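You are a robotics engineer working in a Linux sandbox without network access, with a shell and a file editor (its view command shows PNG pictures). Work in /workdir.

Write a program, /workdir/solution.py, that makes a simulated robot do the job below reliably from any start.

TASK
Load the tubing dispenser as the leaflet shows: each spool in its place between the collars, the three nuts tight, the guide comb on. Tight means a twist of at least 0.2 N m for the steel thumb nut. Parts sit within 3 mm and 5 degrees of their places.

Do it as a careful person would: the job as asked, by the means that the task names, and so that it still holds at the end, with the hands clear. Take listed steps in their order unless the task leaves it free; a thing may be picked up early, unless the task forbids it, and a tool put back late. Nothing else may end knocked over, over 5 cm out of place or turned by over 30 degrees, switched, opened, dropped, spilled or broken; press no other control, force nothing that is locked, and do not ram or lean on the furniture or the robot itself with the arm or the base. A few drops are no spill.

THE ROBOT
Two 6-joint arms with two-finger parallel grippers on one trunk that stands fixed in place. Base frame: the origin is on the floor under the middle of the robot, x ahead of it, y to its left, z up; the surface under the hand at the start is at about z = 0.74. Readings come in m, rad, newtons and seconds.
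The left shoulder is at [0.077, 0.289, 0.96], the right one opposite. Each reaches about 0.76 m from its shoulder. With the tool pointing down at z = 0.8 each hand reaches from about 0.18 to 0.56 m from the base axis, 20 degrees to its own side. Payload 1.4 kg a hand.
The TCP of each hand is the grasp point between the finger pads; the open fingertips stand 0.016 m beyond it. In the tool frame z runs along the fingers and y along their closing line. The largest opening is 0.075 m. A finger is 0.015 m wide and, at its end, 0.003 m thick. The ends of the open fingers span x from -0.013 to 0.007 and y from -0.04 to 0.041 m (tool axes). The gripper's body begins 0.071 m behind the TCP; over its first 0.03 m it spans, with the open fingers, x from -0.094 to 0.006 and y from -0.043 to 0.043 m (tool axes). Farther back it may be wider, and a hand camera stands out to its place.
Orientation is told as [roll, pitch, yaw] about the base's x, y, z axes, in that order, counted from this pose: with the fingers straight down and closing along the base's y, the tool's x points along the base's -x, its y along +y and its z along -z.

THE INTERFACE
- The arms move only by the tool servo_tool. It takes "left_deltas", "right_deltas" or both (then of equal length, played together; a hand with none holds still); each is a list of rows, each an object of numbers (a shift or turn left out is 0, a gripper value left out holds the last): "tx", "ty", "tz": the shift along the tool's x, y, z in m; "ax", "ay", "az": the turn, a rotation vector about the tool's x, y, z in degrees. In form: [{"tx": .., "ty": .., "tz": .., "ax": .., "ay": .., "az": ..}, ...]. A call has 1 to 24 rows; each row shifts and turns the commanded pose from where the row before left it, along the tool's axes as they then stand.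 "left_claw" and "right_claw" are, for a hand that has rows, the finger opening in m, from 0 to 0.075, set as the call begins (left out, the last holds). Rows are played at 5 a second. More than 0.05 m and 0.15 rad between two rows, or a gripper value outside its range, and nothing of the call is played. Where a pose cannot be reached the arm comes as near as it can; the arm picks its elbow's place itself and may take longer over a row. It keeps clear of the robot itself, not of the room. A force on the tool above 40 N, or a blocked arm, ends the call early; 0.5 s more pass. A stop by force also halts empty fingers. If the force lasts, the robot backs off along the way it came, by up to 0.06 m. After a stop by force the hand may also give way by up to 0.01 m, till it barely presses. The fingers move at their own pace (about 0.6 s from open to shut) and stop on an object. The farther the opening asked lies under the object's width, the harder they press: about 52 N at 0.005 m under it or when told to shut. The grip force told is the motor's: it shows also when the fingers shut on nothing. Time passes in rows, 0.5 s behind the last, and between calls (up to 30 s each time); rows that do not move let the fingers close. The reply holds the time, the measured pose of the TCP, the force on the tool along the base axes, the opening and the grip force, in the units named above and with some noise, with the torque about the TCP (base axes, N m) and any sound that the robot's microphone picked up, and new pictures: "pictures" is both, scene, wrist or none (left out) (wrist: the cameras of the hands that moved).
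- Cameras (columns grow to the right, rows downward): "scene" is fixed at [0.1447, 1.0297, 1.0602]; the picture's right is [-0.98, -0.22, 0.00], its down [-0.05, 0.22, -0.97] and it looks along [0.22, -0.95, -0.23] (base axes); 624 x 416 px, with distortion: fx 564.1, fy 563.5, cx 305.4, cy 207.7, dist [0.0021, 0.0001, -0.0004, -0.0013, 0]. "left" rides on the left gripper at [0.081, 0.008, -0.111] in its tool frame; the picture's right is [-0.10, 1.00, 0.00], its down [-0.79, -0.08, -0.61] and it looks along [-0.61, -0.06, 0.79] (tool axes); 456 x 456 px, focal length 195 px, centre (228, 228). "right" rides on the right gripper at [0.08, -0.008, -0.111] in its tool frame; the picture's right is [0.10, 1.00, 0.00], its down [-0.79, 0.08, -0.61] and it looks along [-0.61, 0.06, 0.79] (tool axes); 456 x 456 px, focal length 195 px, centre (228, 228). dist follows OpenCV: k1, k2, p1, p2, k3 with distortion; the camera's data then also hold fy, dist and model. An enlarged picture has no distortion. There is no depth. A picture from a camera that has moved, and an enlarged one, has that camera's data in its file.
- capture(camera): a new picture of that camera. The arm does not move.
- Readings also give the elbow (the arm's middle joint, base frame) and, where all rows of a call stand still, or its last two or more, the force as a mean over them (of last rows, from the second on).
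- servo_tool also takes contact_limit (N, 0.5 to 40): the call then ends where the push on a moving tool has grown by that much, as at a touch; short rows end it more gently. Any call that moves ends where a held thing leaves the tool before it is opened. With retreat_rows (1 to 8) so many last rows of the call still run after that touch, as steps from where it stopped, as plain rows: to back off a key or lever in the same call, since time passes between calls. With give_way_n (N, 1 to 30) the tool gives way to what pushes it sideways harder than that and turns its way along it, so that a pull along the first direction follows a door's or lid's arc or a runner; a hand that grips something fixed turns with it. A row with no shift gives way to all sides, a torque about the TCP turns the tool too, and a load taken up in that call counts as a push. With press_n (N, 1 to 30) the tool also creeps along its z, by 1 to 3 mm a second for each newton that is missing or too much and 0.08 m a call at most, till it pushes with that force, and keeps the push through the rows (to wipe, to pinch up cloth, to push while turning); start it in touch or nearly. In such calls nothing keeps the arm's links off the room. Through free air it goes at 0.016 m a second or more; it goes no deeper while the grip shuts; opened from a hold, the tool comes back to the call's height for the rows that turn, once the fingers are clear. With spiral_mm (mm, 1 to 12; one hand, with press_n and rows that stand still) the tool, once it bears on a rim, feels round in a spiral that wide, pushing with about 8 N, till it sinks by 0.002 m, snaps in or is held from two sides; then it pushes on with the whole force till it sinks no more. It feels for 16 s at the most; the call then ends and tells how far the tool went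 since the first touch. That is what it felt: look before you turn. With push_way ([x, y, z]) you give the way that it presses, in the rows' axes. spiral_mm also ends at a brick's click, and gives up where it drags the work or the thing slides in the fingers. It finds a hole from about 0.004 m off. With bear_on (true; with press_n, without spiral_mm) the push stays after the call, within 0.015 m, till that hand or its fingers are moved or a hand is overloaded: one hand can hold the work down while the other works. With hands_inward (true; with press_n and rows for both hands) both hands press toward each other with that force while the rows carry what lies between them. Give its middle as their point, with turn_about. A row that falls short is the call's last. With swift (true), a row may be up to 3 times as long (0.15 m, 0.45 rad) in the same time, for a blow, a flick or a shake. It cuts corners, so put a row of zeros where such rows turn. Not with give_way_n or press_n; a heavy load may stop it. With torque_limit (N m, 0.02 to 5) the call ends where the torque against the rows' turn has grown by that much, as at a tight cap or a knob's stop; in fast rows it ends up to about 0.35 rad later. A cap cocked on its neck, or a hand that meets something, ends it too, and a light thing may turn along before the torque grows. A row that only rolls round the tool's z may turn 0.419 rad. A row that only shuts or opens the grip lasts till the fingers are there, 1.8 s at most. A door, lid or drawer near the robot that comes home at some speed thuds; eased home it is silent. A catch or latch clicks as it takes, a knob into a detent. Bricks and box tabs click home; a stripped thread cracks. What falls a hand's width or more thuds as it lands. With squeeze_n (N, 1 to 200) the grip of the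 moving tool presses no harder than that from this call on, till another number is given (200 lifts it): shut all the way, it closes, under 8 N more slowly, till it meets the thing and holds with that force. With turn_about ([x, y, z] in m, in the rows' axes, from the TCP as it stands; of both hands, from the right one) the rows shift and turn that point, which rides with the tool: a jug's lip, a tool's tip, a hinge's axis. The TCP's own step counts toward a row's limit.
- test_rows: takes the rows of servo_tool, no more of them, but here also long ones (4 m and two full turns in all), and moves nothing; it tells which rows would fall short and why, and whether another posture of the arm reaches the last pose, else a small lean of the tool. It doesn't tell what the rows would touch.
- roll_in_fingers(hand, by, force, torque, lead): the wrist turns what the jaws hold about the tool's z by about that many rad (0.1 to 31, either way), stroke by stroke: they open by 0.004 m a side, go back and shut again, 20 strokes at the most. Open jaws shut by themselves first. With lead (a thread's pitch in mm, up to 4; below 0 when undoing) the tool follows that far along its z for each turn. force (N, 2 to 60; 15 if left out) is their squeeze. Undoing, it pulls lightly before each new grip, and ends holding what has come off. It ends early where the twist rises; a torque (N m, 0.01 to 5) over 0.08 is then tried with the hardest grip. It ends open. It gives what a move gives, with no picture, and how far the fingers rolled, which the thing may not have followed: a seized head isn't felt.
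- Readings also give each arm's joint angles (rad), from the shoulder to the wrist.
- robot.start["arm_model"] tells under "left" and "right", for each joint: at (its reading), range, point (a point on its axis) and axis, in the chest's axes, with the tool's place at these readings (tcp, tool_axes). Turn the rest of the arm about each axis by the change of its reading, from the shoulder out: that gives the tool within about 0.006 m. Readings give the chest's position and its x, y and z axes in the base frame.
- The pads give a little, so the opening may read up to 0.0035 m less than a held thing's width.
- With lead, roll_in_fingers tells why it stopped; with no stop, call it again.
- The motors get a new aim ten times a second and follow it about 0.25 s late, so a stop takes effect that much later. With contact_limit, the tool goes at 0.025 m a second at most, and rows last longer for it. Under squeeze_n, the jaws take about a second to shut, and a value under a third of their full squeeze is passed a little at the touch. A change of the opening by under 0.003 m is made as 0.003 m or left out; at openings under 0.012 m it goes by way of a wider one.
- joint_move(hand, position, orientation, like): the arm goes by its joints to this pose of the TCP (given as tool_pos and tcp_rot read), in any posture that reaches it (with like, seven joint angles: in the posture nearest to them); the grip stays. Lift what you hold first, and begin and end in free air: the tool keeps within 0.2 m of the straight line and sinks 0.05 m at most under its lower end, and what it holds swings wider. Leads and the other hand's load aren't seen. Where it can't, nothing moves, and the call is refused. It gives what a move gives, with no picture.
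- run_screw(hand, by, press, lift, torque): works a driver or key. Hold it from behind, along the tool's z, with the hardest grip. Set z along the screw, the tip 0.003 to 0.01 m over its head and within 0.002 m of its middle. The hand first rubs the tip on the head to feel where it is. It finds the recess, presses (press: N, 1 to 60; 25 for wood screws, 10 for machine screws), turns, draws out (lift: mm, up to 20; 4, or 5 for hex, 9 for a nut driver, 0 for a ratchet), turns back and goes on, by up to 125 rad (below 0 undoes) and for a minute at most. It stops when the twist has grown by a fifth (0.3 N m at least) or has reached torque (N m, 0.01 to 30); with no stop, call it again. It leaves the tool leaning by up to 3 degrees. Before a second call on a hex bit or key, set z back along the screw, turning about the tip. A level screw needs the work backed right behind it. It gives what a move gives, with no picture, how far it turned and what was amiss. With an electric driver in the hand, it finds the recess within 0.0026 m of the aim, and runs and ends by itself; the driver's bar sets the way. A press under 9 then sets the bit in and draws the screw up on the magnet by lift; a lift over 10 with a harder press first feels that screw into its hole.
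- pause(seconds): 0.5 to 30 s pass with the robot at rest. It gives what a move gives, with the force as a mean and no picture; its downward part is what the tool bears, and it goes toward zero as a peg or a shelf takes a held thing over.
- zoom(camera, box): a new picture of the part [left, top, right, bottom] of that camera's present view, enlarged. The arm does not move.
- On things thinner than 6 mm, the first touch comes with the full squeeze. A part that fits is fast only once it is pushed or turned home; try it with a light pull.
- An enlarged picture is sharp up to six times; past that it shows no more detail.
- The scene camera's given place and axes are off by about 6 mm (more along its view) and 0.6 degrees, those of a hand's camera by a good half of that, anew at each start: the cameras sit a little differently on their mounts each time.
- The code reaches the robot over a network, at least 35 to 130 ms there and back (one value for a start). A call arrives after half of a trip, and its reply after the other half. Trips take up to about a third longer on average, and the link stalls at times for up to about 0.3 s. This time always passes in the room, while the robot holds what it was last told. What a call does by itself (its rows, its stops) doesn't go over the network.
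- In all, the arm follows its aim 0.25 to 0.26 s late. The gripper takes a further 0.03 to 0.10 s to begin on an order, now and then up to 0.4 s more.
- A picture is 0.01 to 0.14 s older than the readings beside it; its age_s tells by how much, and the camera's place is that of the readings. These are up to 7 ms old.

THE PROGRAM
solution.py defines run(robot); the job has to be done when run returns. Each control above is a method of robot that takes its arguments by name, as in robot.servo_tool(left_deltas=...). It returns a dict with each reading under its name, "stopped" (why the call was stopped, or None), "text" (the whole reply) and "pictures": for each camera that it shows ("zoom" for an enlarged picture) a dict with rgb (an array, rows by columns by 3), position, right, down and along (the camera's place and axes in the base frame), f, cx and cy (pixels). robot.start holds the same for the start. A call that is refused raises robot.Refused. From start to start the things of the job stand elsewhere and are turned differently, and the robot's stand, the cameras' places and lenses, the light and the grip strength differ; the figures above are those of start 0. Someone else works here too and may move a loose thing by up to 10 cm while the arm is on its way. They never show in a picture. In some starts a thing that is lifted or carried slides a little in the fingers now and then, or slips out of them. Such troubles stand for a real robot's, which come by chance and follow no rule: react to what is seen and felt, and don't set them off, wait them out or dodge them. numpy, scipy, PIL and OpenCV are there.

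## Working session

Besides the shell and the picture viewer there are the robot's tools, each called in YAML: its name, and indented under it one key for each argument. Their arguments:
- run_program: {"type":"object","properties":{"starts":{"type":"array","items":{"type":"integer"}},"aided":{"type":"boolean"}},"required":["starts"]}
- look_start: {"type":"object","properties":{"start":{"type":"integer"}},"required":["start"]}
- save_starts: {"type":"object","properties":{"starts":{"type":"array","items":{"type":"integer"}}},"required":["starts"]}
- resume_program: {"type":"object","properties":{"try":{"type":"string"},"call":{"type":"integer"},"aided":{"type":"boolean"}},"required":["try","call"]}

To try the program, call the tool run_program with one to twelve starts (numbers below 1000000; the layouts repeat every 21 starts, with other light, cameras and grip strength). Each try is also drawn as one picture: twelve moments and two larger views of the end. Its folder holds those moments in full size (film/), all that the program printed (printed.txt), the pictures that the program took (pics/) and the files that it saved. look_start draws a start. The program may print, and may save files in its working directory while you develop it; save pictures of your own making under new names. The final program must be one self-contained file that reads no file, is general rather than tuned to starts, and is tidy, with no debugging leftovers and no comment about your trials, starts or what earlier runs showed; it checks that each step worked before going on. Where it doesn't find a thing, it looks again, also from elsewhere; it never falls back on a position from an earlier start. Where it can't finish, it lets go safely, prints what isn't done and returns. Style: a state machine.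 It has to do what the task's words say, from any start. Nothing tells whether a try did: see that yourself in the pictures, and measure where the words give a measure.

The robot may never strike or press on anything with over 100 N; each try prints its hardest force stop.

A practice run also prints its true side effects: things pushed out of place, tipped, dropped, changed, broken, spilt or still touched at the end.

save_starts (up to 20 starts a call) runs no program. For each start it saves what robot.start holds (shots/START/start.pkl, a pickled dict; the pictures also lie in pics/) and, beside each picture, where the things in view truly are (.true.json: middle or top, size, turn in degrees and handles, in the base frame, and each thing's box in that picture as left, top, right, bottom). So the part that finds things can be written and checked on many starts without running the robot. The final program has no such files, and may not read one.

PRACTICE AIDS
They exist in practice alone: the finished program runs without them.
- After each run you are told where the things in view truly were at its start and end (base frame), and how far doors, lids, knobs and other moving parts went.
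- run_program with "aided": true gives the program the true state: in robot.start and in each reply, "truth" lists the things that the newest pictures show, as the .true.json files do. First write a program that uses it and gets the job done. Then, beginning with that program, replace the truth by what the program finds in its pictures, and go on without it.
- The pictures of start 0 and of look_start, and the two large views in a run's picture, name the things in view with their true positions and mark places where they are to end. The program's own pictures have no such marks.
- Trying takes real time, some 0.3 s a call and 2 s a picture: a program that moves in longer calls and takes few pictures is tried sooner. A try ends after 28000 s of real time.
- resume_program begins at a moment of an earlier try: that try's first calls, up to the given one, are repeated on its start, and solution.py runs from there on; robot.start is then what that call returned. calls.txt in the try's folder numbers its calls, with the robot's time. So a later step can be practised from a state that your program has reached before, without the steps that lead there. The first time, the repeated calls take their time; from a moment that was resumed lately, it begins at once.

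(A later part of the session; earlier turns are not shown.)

```bash
cd /workdir; cat src/h_job.py
```

```text
# ---------------------------------------------------------------- the state machine

IN_HAND = np.array([0.7 * MM, 0.3 * MM, 0.7 * MM, 0.5 * DEG, 1.5 * DEG, 0.7 * DEG])
SLID = np.array([1 * MM, 0.1 * MM, 1 * MM, 0.2 * DEG, 2 * DEG, 0.2 * DEG])
SEATED = np.array([0.4 * MM, 0.4 * MM, 0.7 * MM, 0.3 * DEG, 0.3 * DEG, 0.3 * DEG])
NUDGED = np.array([1 * MM, 1 * MM, 0, 0, 0, 0.4 * DEG])
RINGS = {kind for kind, _, _ in LAYERS}
HOLES = {"bar": (RODS[0], RODS[-1]), "comb": PIN_YS}
PITCH, ENOUGH_TWIST, AIMED_TWIST = 1.25 * MM, 0.32, 0.4
MOST_TROUBLES = 12


class Job:
    """Each state is a method that gives the next state."""

    def __init__(self, robot):
        self.robot, self.bench = robot, Bench(robot)
        self.planner = Planner(self.bench)
        self.placed, self.tight, self.plan = [], [], None
        self.troubles, self.tries, self.twist = 0, 0, 0.0
        self.state = self.survey

    def run(self):
        while self.state is not None:
            self.state = self.step()

    def step(self):
        try:
            return self.state()
        except (Trouble, self.robot.Refused) as trouble:
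            print(f"Step {len(self.placed) + 1}: {trouble}.")
            self.troubles += 1
            return self.recover if self.troubles <= MOST_TROUBLES else self.give_up

    def seat(self, part=None):
        """The place of a part: that of the next step, unless the part is on already."""
        return self.bench.base.world() @ frame(STEPS[self.placed.index(part) if part in self.placed else len(self.placed)][2])

    def candidates(self):
        """The parts at hand for the leaflet's next step; for want of the right spool, those of unknown colour."""
        kind, colour, _ = STEPS[len(self.placed)]
        loose = [part for part in self.bench.known() if part.kind == kind and part not in self.placed]
        return [part for part in loose if part.colour == colour] or [part for part in loose if part.colour is None]

    def names(self):
        """What the parts are called that are still to go on."""
        return [" ".join(filter(None, (colour, kind))) for kind, colour, _ in STEPS[len(self.placed):]]

    def slack_nuts(self):
        return [part for part in self.placed if part.kind == "nut" and part not in self.tight]

    def survey(self):
        """Both arms look over the table, and learn their errors by it."""
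        for arm, number in itertools.product(self.bench.arms, FIRST_ROUND):
            if self.bench.go_to(arm, self.bench.lookout(arm, number)):
                self.bench.discover(arm.look())
        return self.search

    def search(self):
        """Looks for what is missing: round the place where the last part was, then from the lookouts.
        What is not found as a standing thing is next sought as a fallen one, and the other way round."""
        bench, outlooks, sightings = self.bench, [], collections.defaultdict(list)
        if self.plan is not None and bench.missing():
            place = np.array([*self.plan.part.place()[:2], TABLE])
            outlooks = [(self.plan.arm, hand) for hand in bench.outlooks(self.plan.arm, place)]
        outlooks += [(arm, bench.lookout(arm, number)) for numbers in (SECOND_ROUND, FIRST_ROUND)
                     for arm in bench.arms for number in numbers]
        for arm, hand in outlooks:
            if bench.missing() and bench.go_to(arm, hand):
                view = arm.look()
                bench.discover(view)
                for part in bench.missing():
                    if part.fallen:
                        bench.seek_fallen(view, part, sightings[part])
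        for part in bench.missing():
            part.fallen = part.shape.round and not part.fallen
            bench.misleading.clear()
        if not bench.base.known:
            raise Trouble("the base is not to be found")
        return self.carry if self.plan and self.plan.arm.load() else self.choose

    def recover(self):
        """Frees the hand after a trouble, and decides how to go on."""
        if self.plan is None:
            self.forget(self.candidates())
            return self.search
        arm, part = self.plan.arm, self.plan.part
        self.planner.failed.append(self.plan)
        offset = part.place() - self.seat(part)[:3, 3]
        at_seat = arm.load() and self.bench.base.known and length(offset[:2]) < 0.012
        if arm.load() and self.holds():
            if at_seat and offset[2] < self.planner.entry(self.seat()) - self.gate_depth():
                return self.release
            arm.move(lifted(arm.hand(), 0.015))
            near_source = gap(part.world(), self.plan.source.pose)[0] < 0.07
            return self.put_back if near_source or self.troubles > 1 else self.search
        if at_seat:
            return self.release
        if part.known and part not in self.placed:
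            part.fallen = part.shape.round and (part.holder is not None or lean_of(part.world()) > UPRIGHT)
            part.settle(part.world())
            self.forget([part])
        arm.grip(self.plan.grasp.opening, squeeze_n=200)
        if self.bench.clearance(arm, arm.hand(), arm.opening) < 0.012 or arm.hand()[2, 3] < TABLE + 0.04:
            arm.move(lifted(arm.hand(), 0.03))
        return self.search

    def forget(self, parts):
        """Has these parts sought anew. After more than one trouble, other places than the first one's come first."""
        if self.troubles > 1 and parts:
            self.bench.misleading.append((parts[0].kind, parts[0].world()))
        for part in parts:
            part.known = False

    def holds(self):
        """Whether the fingers stand at the part's width."""
        return -5 * MM < self.plan.arm.opening - self.plan.grasp.width < 2 * MM

    def choose(self):
        if len(self.placed) == len(STEPS):
            return self.finish
        if len(self.placed) == len(STEPS) - 1 and self.slack_nuts():
            return self.reach_nut
        if not self.candidates() and self.plan and self.plan.released and self.plan.part not in self.placed:
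            self.assume_seated()
            return self.check
        if not self.candidates():
            for part in self.bench.parts:
                part.colour = None
            raise Trouble(f"no {self.names()[0]} is to be found")
        if any(lean_of(part.world()) > UPRIGHT for part in self.candidates()):
            return self.choose_righting
        goals = self.planner.stations(self.candidates()[0], self.seat())
        self.plan = self.planner.direct(self.candidates(), goals)
        if goals and (self.plan is None or self.plan.merit < FAIR_MERIT):
            part = self.plan.part if self.plan else self.candidates()[0]
            self.bench.map_table(part)
            self.plan = best([self.plan, self.planner.relay(part, goals)])
            if self.plan is None and part.kind == "bar":
                self.plan = self.planner.tow(part)
        if self.plan is None:
            raise Trouble(f"the {self.names()[0]} or its place is out of reach")
        return self.approach

    def choose_righting(self):
        self.troubles += 1
        part = max(self.candidates(), key=lambda each: lean_of(each.world()))
        self.bench.map_table(part)
        self.plan = self.planner.righting(part)
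        if self.plan is None:
            raise Trouble(f"the fallen {part.kind} is out of reach")
        return self.approach if self.troubles <= MOST_TROUBLES else self.give_up

    def approach(self):
        """Brings the fingers to the part, with a look from high and one from low above it.
        Where the robot's platform hides it from there, it is measured from an outlook."""
        bench, arm, part, grasp = self.bench, self.plan.arm, self.plan.part, self.plan.grasp
        part.pose = spun(part.pose, yaw_of(self.plan.source.pose) - yaw_of(part.world()))
        high, in_sight = min(part.shape.height + 0.012, 0.045), arm.sees(part.world() @ grasp.hand, part.skin())
        arm.grip(grasp.opening)
        if not any(bench.go_to(arm, hand) for hand in
                   ([lifted(part.world() @ grasp.hand, high)] if in_sight else bench.outlooks(arm, part.place()))):
            raise Trouble(f"there is no clear way to the {part.kind}")
        part.doubt(RESTING * (1, 1, 0, 0, 0, 0.5 * (not part.shape.round)))
        part.colour = None
        least = GOOD_SCORE if self.plan.aim == "right" else CLEAR_SCORE
        if not bench.confirm(arm, part, around=0.06, least=least):
            raise Trouble(f"the {part.kind} is not where it was")
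        if part not in self.candidates():
            return self.choose
        if not in_sight:
            bench.travel(arm, lifted(part.world() @ grasp.hand, high))
            bench.observe(arm.look())
        arm.move(lifted(part.world() @ grasp.hand, 0.014), shift=0.012)
        if in_sight and not bench.confirm(arm, part, around=0.015, least=least):
            raise Trouble(f"the {part.kind} is not under the fingers")
        if part.colour != STEPS[len(self.placed)][1]:
            raise Trouble("the spool's colour is not to be made out")
        arm.land(part.world() @ grasp.hand, [GRIP_POINT], 2.2 * MM if grasp.width else 1.2 * MM)
        return self.tow if self.plan.aim == "tow" else self.pick

    def tow(self):
        """Draws the bar nearer by the corner of the shut fingers, which sits in a hole of it."""
        arm, bar, plan = self.plan.arm, self.plan.part, self.plan
        corner = transform(plan.grasp.hand, FINGER_CORNER)
        shift = transform(plan.goal.pose, corner) - transform(bar.world(), corner)
        pressed = lifted(arm.hand(), -0.014)
        arm.sink(0.014)
        REC.note("   hooked", (transform(inverse(bar.world()) @ arm.hand(), FINGER_CORNER) - corner) / MM)
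        arm.follow([shifted(pressed, part * shift) for part in paces(pressed, shifted(pressed, shift), 0.005)])
        REC.note("   towed", (transform(inverse(plan.goal.pose) @ arm.hand(), FINGER_CORNER) - corner) / MM)
        bar.settle(plan.goal.pose, RESTING * (2, 2, 1, 1, 1, 3))
        arm.move(lifted(arm.hand(), HOVER), shift=0.012)
        if not self.bench.confirm(arm, bar, around=0.04):
            raise Trouble("the bar is not where it was drawn to")
        self.troubles += 1
        return self.choose if self.troubles <= MOST_TROUBLES else self.give_up

    def pick(self):
        arm, part, grasp = self.plan.arm, self.plan.part, self.plan.grasp
        arm.grip(0)
        if not self.holds():
            raise Trouble(f"the fingers did not get the {part.kind}")
        hand = arm.hand()
        aside = (hand[:3, 3] - transform(part.world(), grasp.hand[:3, 3])) @ hand[:3, 1]
        off_platform = np.array([1.5 * max(PLATFORM_FRONT * MM + 0.01 - part.skin()[:, 0].min(), 0), 0, 0])
        self.plan.source.pose = shifted(part.world(), off_platform)
        part.settle(shifted(part.world(), aside * hand[:3, 1]), IN_HAND, arm)
        arm.move(shifted(hand, HOVER * UP + off_platform), shift=0.012)
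        if self.plan.aim != "right" and arm.sees(arm.hand(), part.skin()):
            self.find_in_hand()
        if gap(self.held().hand, grasp.hand)[0] > 0.012:
            raise Trouble(f"the {part.kind} has slid too far in the fingers")
        return self.carry

    def find_in_hand(self, also=()):
        """Measures how the part sits in the fingers, in which it may have slid."""
        arm, part = self.plan.arm, self.plan.part
        before = part.pose
        part.doubt(SLID)
        if self.holds() and self.bench.confirm(arm, part, 0.014, also, SURE_SCORE):
            REC.note("   slid", 1, np.array(gap(before, part.pose)) / (MM, DEG))
            return
        part.doubt(3 * SLID)
        pads, closing = transform(arm.hand(), GRIP_POINT), arm.hand()[:3, 1]
        guesses = ([lifted(part.world(), -slide * MM) for slide in range(5, 30, 5)]
                   + [shifted(part.world(), slide * MM * np.cross(closing, UP)) for slide in (-5, 5)]
                   + [turned(part.world(), closing * angle * DEG, pads) for angle in (-36, -24, -12, 12, 24, 36)])
        if not (self.holds() and self.bench.confirm(arm, part, 0.035, also, guesses=guesses)):
            raise Trouble(f"the {part.kind} is not in the hand as it was")
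        REC.note("   slid", 5, np.array(gap(before, part.pose)) / (MM, DEG))

    def hand_for(self, pose):
        """The hand's pose that gives the part in it this pose."""
        return pose @ inverse(self.plan.part.world()) @ self.plan.arm.hand()

    def goal(self, height=0.0):
        """The pose that the part is to have at this height over its seat."""
        return lifted(self.seat(self.plan.part) @ self.plan.goal.turn, height)

    def holes(self, pose):
        return transform(pose, [(0, y * MM, 0) for y in HOLES.get(self.plan.part.kind, [0])])

    def height(self):
        """How far the highest hole of the part is over its seat."""
        return self.holes(self.plan.part.world())[:, 2].max() - self.goal()[2, 3]

    def set_aside(self):
        arm, spot = self.plan.arm, self.plan.goal.pose
        self.bench.travel(arm, self.hand_for(lifted(spot, HOVER)))
        self.bench.observe(arm.look())
        if self.plan.aim != "right":
            self.find_in_hand()
        return self.set_down(self.hand_for(spot), spot)

    def put_back(self):
        """Takes the part back to where it came from, for a new grasp."""
        source, arm = self.plan.source, self.plan.arm
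        hand = source.pose @ source.grasp.hand
        hand = lifted(hand, max(source.pose[2, 3] - transform(hand @ inverse(arm.hand()), self.plan.part.skin())[:, 2].min(), 0))
        self.bench.park(self.bench.other(arm))
        self.bench.travel(arm, lifted(hand, HOVER))
        return self.set_down(hand, source.pose)

    def set_down(self, hand, spot):
        arm, part = self.plan.arm, self.plan.part
        arm.move(lifted(hand, -2 * MM), shift=0.008)
        arm.grip(self.plan.grasp.opening)
        part.settle(standing(*part.place()[:2], spot[2, 3], yaw_of(part.world())))
        arm.move(lifted(arm.hand(), part.shape.height + 0.015), shift=0.015)
        if self.plan.aim == "right":
            part.known, part.fallen = False, True
            return self.search
        if not self.bench.confirm(arm, part, around=0.03):
            raise Trouble(f"the {part.kind} does not stand where it was set down")
        return self.choose

    def held(self):
        """The grasp as it has turned out."""
        return Grasp(inverse(self.plan.part.world()) @ self.plan.arm.hand(), self.plan.grasp.width)

    def off_plan(self):
        """Whether the part has slid, or the base has moved, too far for the plan to hold."""
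        return any(distance > 7 * MM or angle > 7 * DEG for distance, angle
                   in (gap(self.held().hand, self.plan.grasp.hand), gap(self.seat(), self.plan.goal.place)))

    def carry(self):
        plan = self.plan
        if plan.aim != "seat":
            return self.set_aside
        if self.off_plan():
            goal = self.planner.station(plan.arm, plan.part, self.seat(), self.held())
            REC.note("   replanned", goal and goal.merit)
            if goal is None:
                raise Trouble(f"the {plan.part.kind} can't be seated as it is held")
            plan.goal, plan.grasp = goal, goal.grasp
        self.bench.park(self.bench.other(plan.arm))
        self.bench.travel(plan.arm, self.hand_for(self.goal(self.planner.rise(self.seat()))))
        self.find_base()
        self.tries = 0
        return self.insert

    def find_base(self):
        """Measures where the base stands, which any touch may have shifted."""
        base = self.bench.base
        base.doubt(NUDGED)
        base.known = self.bench.confirm(self.plan.arm, base, least=GOOD_SCORE)
        if not base.known:
            raise Trouble("the base is not where it was")
        return True

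    def again(self, state, most, complaint):
        """Gives this state for one more try, unless there have been too many."""
        self.tries += 1
        if self.tries > most:
            raise Trouble(complaint)
        return state

    def gate_depth(self):
        """How far under the tips of the rods or pins the part begins to be a close fit."""
        return (ROD_TOP - ROD_SHOULDER) * MM * (self.plan.part.kind in RINGS)

    def insert(self):
        """Lines the part's holes up just over the gate, the level of the close fit, and lowers it through.
        After a try in vain, it is measured and lined up once more from right over the gate."""
        arm, part = self.plan.arm, self.plan.part
        gate = self.planner.entry(self.seat()) - self.gate_depth()
        behind = -0.4 * MM * arm_plane(arm.bearing(part.place()))[0]
        if self.tries:
            arm.doubt()
        for _ in range(2 if self.tries else 1):
            self.find_in_hand(self.holes(self.goal(gate - 0.02)))
            if self.off_plan():
                return self.carry
            arm.land(self.hand_for(shifted(self.goal(gate + 4 * MM), behind)),
                     transform(inverse(arm.hand()), self.holes(part.world())), 1.3 * MM if part.kind in RINGS else 0.8 * MM)
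        if part.kind == "nut":
            return self.start_nut
        arm.sink(self.height() - gate + 0.011)
        REC.note("   sunk", (self.height() - gate) / MM, (self.holes(self.goal()) - self.holes(part.world()))[:, :2].ravel() / MM, arm.reply[arm.name + "_force"])
        if self.height() > gate - 5 * MM:
            arm.move(self.hand_for(self.goal(gate + 0.016)), shift=0.01)
            return self.again(self.insert, 5, f"the {part.kind} does not go on")
        arm.move(self.hand_for(self.goal(self.plan.goal.short)), shift=0.012)
        REC.note("   low", self.plan.goal.short / MM, self.height() / MM, arm.reply[arm.name + "_force"])
        return self.release

    def swing(self, first, last, height, hold, **options):
        """Takes the hand round the rod from one clockwise angle to another; hold is its pose in the nut's frame."""
        angles = np.linspace(first, last, int(abs(last - first) / 0.13) + 2)[1:]
        self.plan.arm.follow([spun(self.goal(height), -angle) @ hold for angle in angles], **options)

    def start_nut(self):
        """Gives the nut its first turn on the thread, and tries it with two light pulls."""
        arm, part, gate = self.plan.arm, self.plan.part, self.planner.entry(self.seat())
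        hold, sweep = inverse(part.world()) @ arm.hand(), self.plan.goal.sweep
        arm.sink(self.height() - gate + 5 * MM)
        REC.note("   sunk", (self.height() - gate) / MM, (self.holes(self.goal()) - self.holes(part.world()))[:, :2].ravel() / MM, arm.reply[arm.name + "_force"])
        self.swing(0, sweep, gate - 3 * MM, hold)
        before = self.height()
        for _ in range(2):
            arm.move(lifted(arm.hand(), 9 * MM), shift=0.005)
            REC.note("   pulled", (before - gate) / MM, (self.height() - before) / MM, arm.reply[arm.name + "_force"])
            if self.height() - before > 4.5 * MM:
                self.swing(sweep, 0, gate + 0.016, hold)
                return self.again(self.insert, 7, "the nut does not take the thread")
        arm.move(lifted(arm.hand(), before - self.height()))
        self.swing(sweep, sweep / 2, before, hold, wait=3, opening=self.plan.grasp.opening)
        return self.release

    def release(self):
        arm, part = self.plan.arm, self.plan.part
        rise = self.planner.rise(self.seat()) - self.height()
        arm.grip(self.plan.grasp.opening)
        self.plan.released = True
        self.assume_seated()
        arm.move(lifted(arm.hand(), max(rise, 0)), shift=0.02)
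        return self.check

    def assume_seated(self):
        part, seat = self.plan.part, self.seat()
        part.settle(lifted(seat, self.planner.entry(seat) * (part.kind == "nut")), SEATED, self.bench.base)

    def check(self):
        """Looks whether the part is in its place; if it doesn't seem so, also from elsewhere."""
        bench, arm, part = self.bench, self.plan.arm, self.plan.part
        if not (bench.confirm(arm, part, around=0.03)
                or any(bench.go_to(arm, hand) and self.find_base() and bench.confirm(arm, part, around=0.03)
                       for hand in bench.outlooks(arm, part.place()))):
            raise Trouble(f"the {part.kind} is not in its place")
        self.placed.append(part)
        self.troubles, self.planner.failed = 0, []
        return self.choose

    def reach_nut(self):
        """Brings the hand that can turn it best over the next slack nut."""
        nut = self.slack_nuts()[0]
        station = best(self.planner.stations(nut, self.seat(nut)))
        if station is None:
            raise Trouble("no hand can turn the nut")
        self.plan, self.tries, self.twist = Plan(nut, station, station), 0, 0.0
        self.bench.park(self.bench.other(station.arm))
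        station.arm.grip(station.grasp.opening)
        self.bench.travel(station.arm, spun(self.goal(HOVER), -station.sweep / 2) @ station.grasp.hand)
        return self.gauge_nut

    def gauge_nut(self):
        """Measures how high the nut stands. It is tight if it is down and has borne enough twist."""
        arm, nut = self.plan.arm, self.plan.part
        self.find_base()
        nut.doubt(np.array([0, 0, 1.5 * MM, 0, 0, 0]))
        if not self.bench.confirm(arm, nut, around=0.03):
            raise Trouble("the nut is not on its rod")
        REC.note("   gauge", self.height() / MM)
        if self.twist > ENOUGH_TWIST and self.height() < 2 * MM:
            self.tight.append(nut)
            self.troubles, self.planner.failed = 0, []
            return self.choose
        return self.again(self.run_down, 8, "the nut does not get tight")

    def run_down(self):
        """Spins the nut toward the bar with a grip so light that it slips when the nut gets there."""
        arm, nut, grasp, sweep = self.plan.arm, self.plan.part, self.plan.grasp, self.plan.goal.sweep
        left = max(self.height() + 1.2 * MM, 0.5 * MM)
        strokes = int(np.ceil(min(left / PITCH, 3.6) * 2 * np.pi / sweep))
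        self.swing(sweep / 2, 0, HOVER, grasp.hand)
        arm.land(self.goal(self.height()) @ grasp.hand, [GRIP_POINT], 2.2 * MM)
        for stroke in range(strokes):
            if stroke:
                self.swing(sweep, 0, self.height(), grasp.hand, wait=3, opening=grasp.width + 0.012)
            self.swing(0, sweep, self.height(), grasp.hand, wait=6, opening=0, squeeze_n=20)
            REC.note("   stroke", arm.twist(), transform(inverse(self.goal(self.height())), (arm.hand() @ inverse(grasp.hand))[:3, 3]) / MM)
            if not self.holds():
                raise Trouble("the fingers did not get the nut")
            nut.pose = lifted(nut.pose, -np.clip(self.height(), 0, PITCH * sweep / (2 * np.pi)))
            left -= PITCH * sweep / (2 * np.pi)
        self.swing(sweep, sweep / 2 - 20 * DEG, self.height(), grasp.hand, wait=3, opening=grasp.opening, squeeze_n=200)
        return self.tighten if left <= 0 else self.leave_nut

    def tighten(self):
        """Turns the nut on in small steps with the full grip, till the wrist feels the twist."""
        arm, nut, grasp = self.plan.arm, self.plan.part, self.plan.grasp
        angles = self.plan.goal.sweep / 2 + np.arange(-12, 13, 3) * DEG
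        self.swing(angles[0] - 8 * DEG, angles[0], 0, grasp.hand)
        REC.note("   at", transform(inverse(self.goal()), (arm.hand() @ inverse(grasp.hand))[:3, 3]) / MM)
        twists, self.twist = [0.0], 0.0
        arm.grip(0)
        for first, last in zip(angles, angles[1:]):
            if self.twist < AIMED_TWIST and self.holds():
                self.swing(first, last, 0, grasp.hand)
                twists.append(arm.twist())
                self.twist = np.mean(sorted(twists)[-2:])
        REC.note("   twists", twists[1:])
        arm.grip(grasp.opening)
        return self.leave_nut

    def leave_nut(self):
        self.plan.arm.move(spun(self.goal(HOVER), -self.plan.goal.sweep / 2) @ self.plan.grasp.hand, shift=0.012)
        return self.gauge_nut

    def finish(self):
        for arm in self.bench.arms:
            self.bench.park(arm)
        print("The dispenser is loaded.")

    def give_up(self):
        """Sets down what is held, takes the hands away and tells what is not done."""
        with contextlib.suppress(Trouble, self.robot.Refused):
            if self.plan and self.plan.arm.load() and self.holds():
                self.put_back()
        for arm in self.bench.arms:
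            with contextlib.suppress(Trouble, self.robot.Refused):
                arm.grip(min(arm.opening + 0.02, 0.075))
                self.bench.park(arm)
        print(f"Not done. Not in place: {', '.join(self.names()) or 'nothing'}. Nuts not tight: {len(RODS) - len(self.tight)}.")


def run(robot):
    Job(robot).run()
```

```bash
cd /workdir; cat src/f_bench.py
```

```text
# ---------------------------------------------------------------- the bench: seeing things and keeping clear of them

ROD_SPOOLS = ("black", "red", "blue"), ("yellow", "green", "orange")
LAYERS = [("brass collar", 12, [None] * 3), ("spool", 24, ROD_SPOOLS[0]), ("spacer", 60, [None] * 3),
          ("spool", 78, ROD_SPOOLS[1]), ("white collar", 114, [None] * 3)]
STEPS = ([(kind, colour, np.array([0, y, z]) * MM) for kind, z, colours in LAYERS for colour, y in zip(colours, RODS)]
         + [("bar", None, np.array([0, 0, ROD_SHOULDER]) * MM)]
         + [("nut", None, np.array([0, y, ROD_SHOULDER + 12]) * MM) for y in RODS]
         + [("comb", None, np.array([PIN_X, 0, PLATE_TOP]) * MM)])
LOOKOUTS = [(0.36, 0.12, -20, 10), (0.47, 0.06, -30, 22), (0.56, 0.32, 0, 24), (0.4, 0.33, 3, 12),
            (0.27, 0.32, 0, 5), (0.26, 0.08, -40, 0), (0.6, 0.12, -20, 32), (0.64, 0.32, 0, 34)]
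FIRST_ROUND, SECOND_ROUND, MAPPING_ROUND, PARKING = (0, 1, 2, 3, 4), (5, 6, 7), (5, 0, 7, 3), 4
GOOD_SCORE, CLEAR_SCORE, SURE_SCORE = 0.42, 0.5, 0.6
TUMBLED, UPRIGHT = np.array([4 * MM, 4 * MM, 6 * MM, 6 * DEG, 6 * DEG, 6 * DEG]), 6 * DEG
LINK_RADIUS, ARMS_APART, FARTHEST_THING = 0.04, 0.11, 0.72


class Bench:
    """Both arms and all things."""

    def __init__(self, robot):
        self.belief = Belief()
        self.arms = [Arm(robot, self.belief, name) for name in ("right", "left")]
        self.base = Thing(self.belief, "base", BASE)
        self.parts = [Thing(self.belief, kind, SHAPES[kind]) for kind, _, _ in STEPS]
        self.platform = Thing(self.belief, "platform", PLATFORM)
        self.bare, self.misleading = np.zeros(cells(TABLE_CELL).shape[:2], bool), []
        for arm in self.arms:
            View(arm, robot.start["pictures"][arm.name]).fit([arm.fingers], [], [arm.fingers])

    def known(self):
        return [thing for thing in (self.base, *self.parts) if thing.known and (thing.holder is not self.base or self.base.known)]

    def missing(self):
        return [thing for thing in (self.base, *self.parts) if not thing.known]

    def obstacles(self):
        return [self.platform, *self.known()]

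    def observe(self, view, *sought):
        """Corrects the belief by a view; gives the score and the number of samples of each thing in it."""
        return dict.fromkeys(sought, (0.0, 0)) | self.fit(view, [thing for thing in self.known() if view.frames(thing.skin())], sought)

    def fit(self, view, things, sought):
        """Fits things to a view, and reads the colour of the spools that show well."""
        scores = view.fit(things, self.obstacles(), sought)
        for thing, (score, count) in scores.items():
            if thing.kind == "spool" and score > GOOD_SCORE and count > 25:
                thing.colour = spool_colour(view, thing, self.obstacles()) or thing.colour
        return scores

    def rate(self, view, thing):
        """Corrects the belief by a view; gives how well it shows a thing, or that together with what it bears."""
        group = [thing] + [part for part in self.known() if part.holder is thing]
        found = self.observe(view, *group)
        scores, counts = np.array([found[each] for each in group]).T
        return max(scores[0] * (counts[0] > 15), scores @ counts / counts.sum() if counts.sum() > 30 else 0.0)

    def confirm(self, arm, thing, around=0.0, also=(), least=CLEAR_SCORE, guesses=()):
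        """Whether an enlarged picture of a thing, and of further points, shows it where it should be or at one
        of the guesses. Unless the first fit is sure, the arm's pose is doubted too, and found anew by the base
        if that bears the thing."""
        points = np.vstack([thing.skin(), *also])
        view = arm.look(np.vstack([points + around * offset for offset in (*np.eye(3)[:2], *-np.eye(3)[:2])]))
        before, poses = self.belief.snapshot(), [thing.world(), *guesses]
        fits = [(least, before), (self.rate(view, thing), self.belief.snapshot())]
        if guesses or fits[1][0] < SURE_SCORE:
            for pose in poses:
                self.belief.restore(before)
                thing.pose = thing.pose @ inverse(thing.world()) @ pose
                arm.doubt()
                if thing.holder is not self.base or self.rate(view, self.base) > GOOD_SCORE:
                    fits.append((self.rate(view, thing) - 0.03, self.belief.snapshot()))
        score, after = max(fits, key=lambda fit: fit[0])
        REC.note("   confirm", thing.kind, np.array([fit[0] for fit in fits[1:]]) * 100)
        self.belief.restore(after)
        return score > least

    def discover(self, view):
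        """Drops the loose parts that a view doesn't bear out, and takes up the missing things that it shows."""
        for thing, (score, count) in self.observe(view, *self.known()[:1]).items():
            if thing in self.parts and thing.holder is None and count > 60 and score < 0.2:
                thing.known = False
        found = [(merit + (kind == "base"), kind, pose) for kind in {thing.kind for thing in self.missing()}
                 for merit, pose in (round_candidates if SHAPES[kind].round else long_candidates)(view, kind)]
        for merit, kind, pose in sorted(found, key=lambda each: -each[0]):
            shape = SHAPES[kind]
            if shape.round:
                on_plate = along_sight(view, pose, TABLE + PLATE_TOP * MM)
                pose = (on_plate if self.base.known and self.base.distance(on_plate[None, :3, 3]) < 2 * MM
                        else along_sight(view, pose, floor_under(view, pose, shape)))
            thing = next((thing for thing in self.missing() if thing.kind == kind and not thing.fallen), None)
            if thing and merit > 0.45 and self.may_be_at(kind, pose) and self.is_free(thing, pose):
                thing.settle(pose, RESTING * (3, 3, 1, 1, 1, 1))
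                thing.colour = None
                score, count = self.fit(view, [thing], [thing])[thing]
                thing.known = (score > GOOD_SCORE and count > (25 if shape.round else 100) and self.is_free(thing, thing.world())
                               and (kind != "bar" or bar_holes_show(view, thing.world())))

    def sight(self, view, thing, place):
        """Gives a round thing its likeliest lie near this place, and tells how well an enlarged picture bears that out."""
        close = view.arm.look(place + 2.4 * thing.shape.skin)
        before, fits = self.belief.snapshot(), []
        for pose in likely_lies(close, thing, place, self.obstacles()):
            self.belief.restore(before)
            thing.settle(pose, TUMBLED)
            self.fit(close, [thing], [thing])
            fits.append((all_round_score(close, thing, self.obstacles()), self.belief.snapshot()))
        score, after = max(fits, key=lambda fit: fit[0])
        self.belief.restore(after)
        return score

    def seek_fallen(self, view, thing, sightings):
        """Looks for a round thing that may lie in any way. It is found when a sighting agrees with an earlier one."""
        others, earlier = [other for other in self.obstacles() if other is not self.base], list(sightings)
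        for place in [place for place in odd_places(view, thing, others) if self.may_be_at(thing.kind, frame(place))][:3]:
            before = self.belief.snapshot()
            score = self.sight(view, thing, place)
            middle, axis = transform(thing.world(), UP * thing.shape.height / 2), thing.world()[:3, 2]
            REC.note("   lie", score, middle / MM, axis * 100)
            if score > GOOD_SCORE and self.is_free(thing, thing.world()):
                if any(length(middle - there) < 0.015 and (axis @ way if thing.shape.underside else abs(axis @ way)) > 0.96
                       for there, way in earlier):
                    if lean_of(thing.world()) < UPRIGHT:
                        thing.settle(frame(thing.place()), RESTING + (0, 0, 3 * MM, 0, 0, 0))
                    thing.doubt(TUMBLED / 2 * (lean_of(thing.world()) > 0))
                    return
                sightings.append((middle, axis))
            self.belief.restore(before)

    def is_free(self, thing, pose):
        """Whether no other thing takes up the core of one at this pose."""
        core = transform(pose, 0.6 * thing.shape.skin + 0.2 * thing.shape.height * UP)
        return all(other.distance(core) > 0 for other in self.known() if other is not thing)

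    def may_be_at(self, kind, pose):
        """Whether this pose is within reach, and no such thing has been sought there in vain."""
        return (min(length(pose[:2, 3] - SHOULDER[:2] * (1, arm.side)) for arm in self.arms) < FARTHEST_THING
                and all(gap(pose, there)[0] > 0.02 for each, there in self.misleading if each == kind))

    def go_to(self, arm, hand):
        """Whether there was a way for the hand to this pose."""
        try:
            self.park(self.other(arm))
            self.travel(arm, hand)
        except NoWay:
            return False
        return True

    def map_table(self, part):
        """Finds out afresh where the table is bare, but for this part."""
        places = cells(TABLE_CELL)
        local = transform(inverse(part.world()), np.dstack([places, np.full(places.shape[:2], TABLE + 5 * MM)]))
        seen = np.min([solid.distance(local.reshape(-1, 3)) for solid in part.shape.solids], axis=0) < 0.016
        for arm, number in itertools.product(self.arms, MAPPING_ROUND):
            if self.go_to(arm, self.lookout(arm, number)):
                view = arm.look()
                self.discover(view)
                seen |= bare_table(view).ravel()
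        self.bare = cv2.erode(seen.reshape(places.shape[:2]).astype(np.uint8), np.ones((5, 5))) > 0

    def is_bare(self, points):
        index = np.round((points[:, :2] - AREA[0]) / TABLE_CELL).astype(int)
        return (index >= 0).all() and (index < self.bare.shape).all() and self.bare[tuple(index.T)].all()

    def lookout(self, arm, number):
        x, y, yaw, tilt = LOOKOUTS[number]
        return arm.gaze(np.array([x, arm.side * y, TABLE]), 0.35, arm.side * yaw * DEG, tilt * DEG)

    def outlooks(self, arm, place):
        """Poses of a hand from which it sees this place from different sides."""
        poses = []
        for turn in (0, -0.5, 0.5):
            options = [arm.gaze(place, distance, arm.bearing(place) + turn, tilt * DEG)
                       for distance in (0.22, 0.28, 0.34) for tilt in (12, 24, 36, 48, 0, -12, -24)]
            poses += [hand for hand in options if arm.solve(hand)[1] > 0.01 and abs(hand[1, 3]) < max(SHOULDER[1], abs(place[1]))
                      and arm.sees(hand, place[None] - (0.012, 0, 0)) and self.clearance(arm, hand, arm.opening) > 0.025][:1]
        return poses

    def other(self, arm):
        return self.arms[arm is self.arms[0]]

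    def park(self, arm):
        if gap(arm.hand(), self.lookout(arm, PARKING))[0] > 0.03:
            self.travel(arm, self.lookout(arm, PARKING))

    def room(self, points, ignored=(), most=0.03):
        """How far these points stay from everything; a base that is being sought counts where it last stood."""
        for thing in (self.platform, self.base, *(part for part in self.parts if part.known)):
            if thing not in ignored and thing.holder not in self.arms:
                near = points[np.linalg.norm(points[:, :2] - thing.place()[:2], axis=1) < thing.shape.reach + most]
                most = min(most, thing.distance(near)) if len(near) else most
        return most

    def clearance(self, arm, hand, opening, load=None, ignored=()):
        """How far the arm stays from everything, with the points load that it carries."""
        body = transform(hand, BODY_SKIN)
        points = np.vstack([body, transform(hand, finger_skin(opening))] + ([] if load is None else [load]))
        return min(body[:, 2].min() - TRAY_RIM, self.room(points, ignored), self.elbow_room(arm, hand),
                   self.room(skeleton(hand, arm.side), [*ignored, self.platform], 0.03 + LINK_RADIUS) - LINK_RADIUS)

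    def elbow_room(self, arm, hand):
        """How far the arm stays from the other one when that is parked."""
        own, other = (np.vstack([skeleton(pose, side), transform(pose, HAND_CORE)])
                      for pose, side in ((hand, arm.side), (self.lookout(self.other(arm), PARKING), -arm.side)))
        return np.linalg.norm(own[:, None] - other, axis=2).min() - ARMS_APART

    def way(self, arm, start, goal, opening, part=None, hold=None):
        """The stops of the shortest clear way of a hand, two at the most between its ends, or None.
        It may carry a part; hold is its pose in the frame of that. Straight over an end, or behind it along
        the fingers, the room there will do."""
        load = part and transform(inverse(hold), part.shape.skin)

        def room(hand):
            return self.clearance(arm, hand, opening, part and transform(hand, load), [part])

        def needed(hand, end, free):
            offset = hand[:3, 3] - end[:3, 3]
            return free - 2 * MM + 0.25 * min(length(offset - np.clip(offset @ out, 0, 0.06) * out) for out in (UP, -end[:3, 2]))

        @functools.cache
        def is_clear(first, last, margin):
            poses = arm.route(stops[first], stops[last])
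            poses += [between(before, after, 0.5) for before, after in zip([stops[first], *poses], poses)]
            return all(hand[2, 3] > min(start[2, 3], goal[2, 3]) - 0.015
                       and room(hand) > min(margin, *(needed(hand, end, free) for end, free in ends)) for hand in poses)

        ends = [(start, room(start)), (goal, room(goal))]
        stops = [start, goal] + [stop for hand in (start, between(start, goal, 0.5), goal) for stop in arm.above(hand)]
        apart = [[np.dot(gap(first, last), (1, 0.1)) + 0.03 for last in stops] for first in stops]
        for margin in (0.018, 0.006):
            free = [number for number in range(2, len(stops)) if room(stops[number]) > margin]
            ways = [(0, *via, 1) for count in range(3) for via in itertools.permutations(free, count)]
            for way in sorted(ways, key=lambda way: sum(apart[first][last] for first, last in zip(way, way[1:]))):
                if all(is_clear(first, last, margin) for first, last in sorted(zip(way, way[1:]), key=min)):
                    REC.note("   way", way, margin)
                    return [stops[number] for number in way]
        return None

    def travel(self, arm, goal):
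        """Takes the hand and its load to goal."""
        start, part = arm.hand(), arm.load()
        stops = self.way(arm, start, goal, arm.opening, part, part and inverse(part.world()) @ start)
        if stops is None:
            raise NoWay(f"the {arm.name} arm has no clear way")
        arm.follow(arm.route(*stops))
        if gap(arm.hand(), goal)[0] > 0.025:
            raise Trouble(f"the {arm.name} arm has not come to the end of its way")
```

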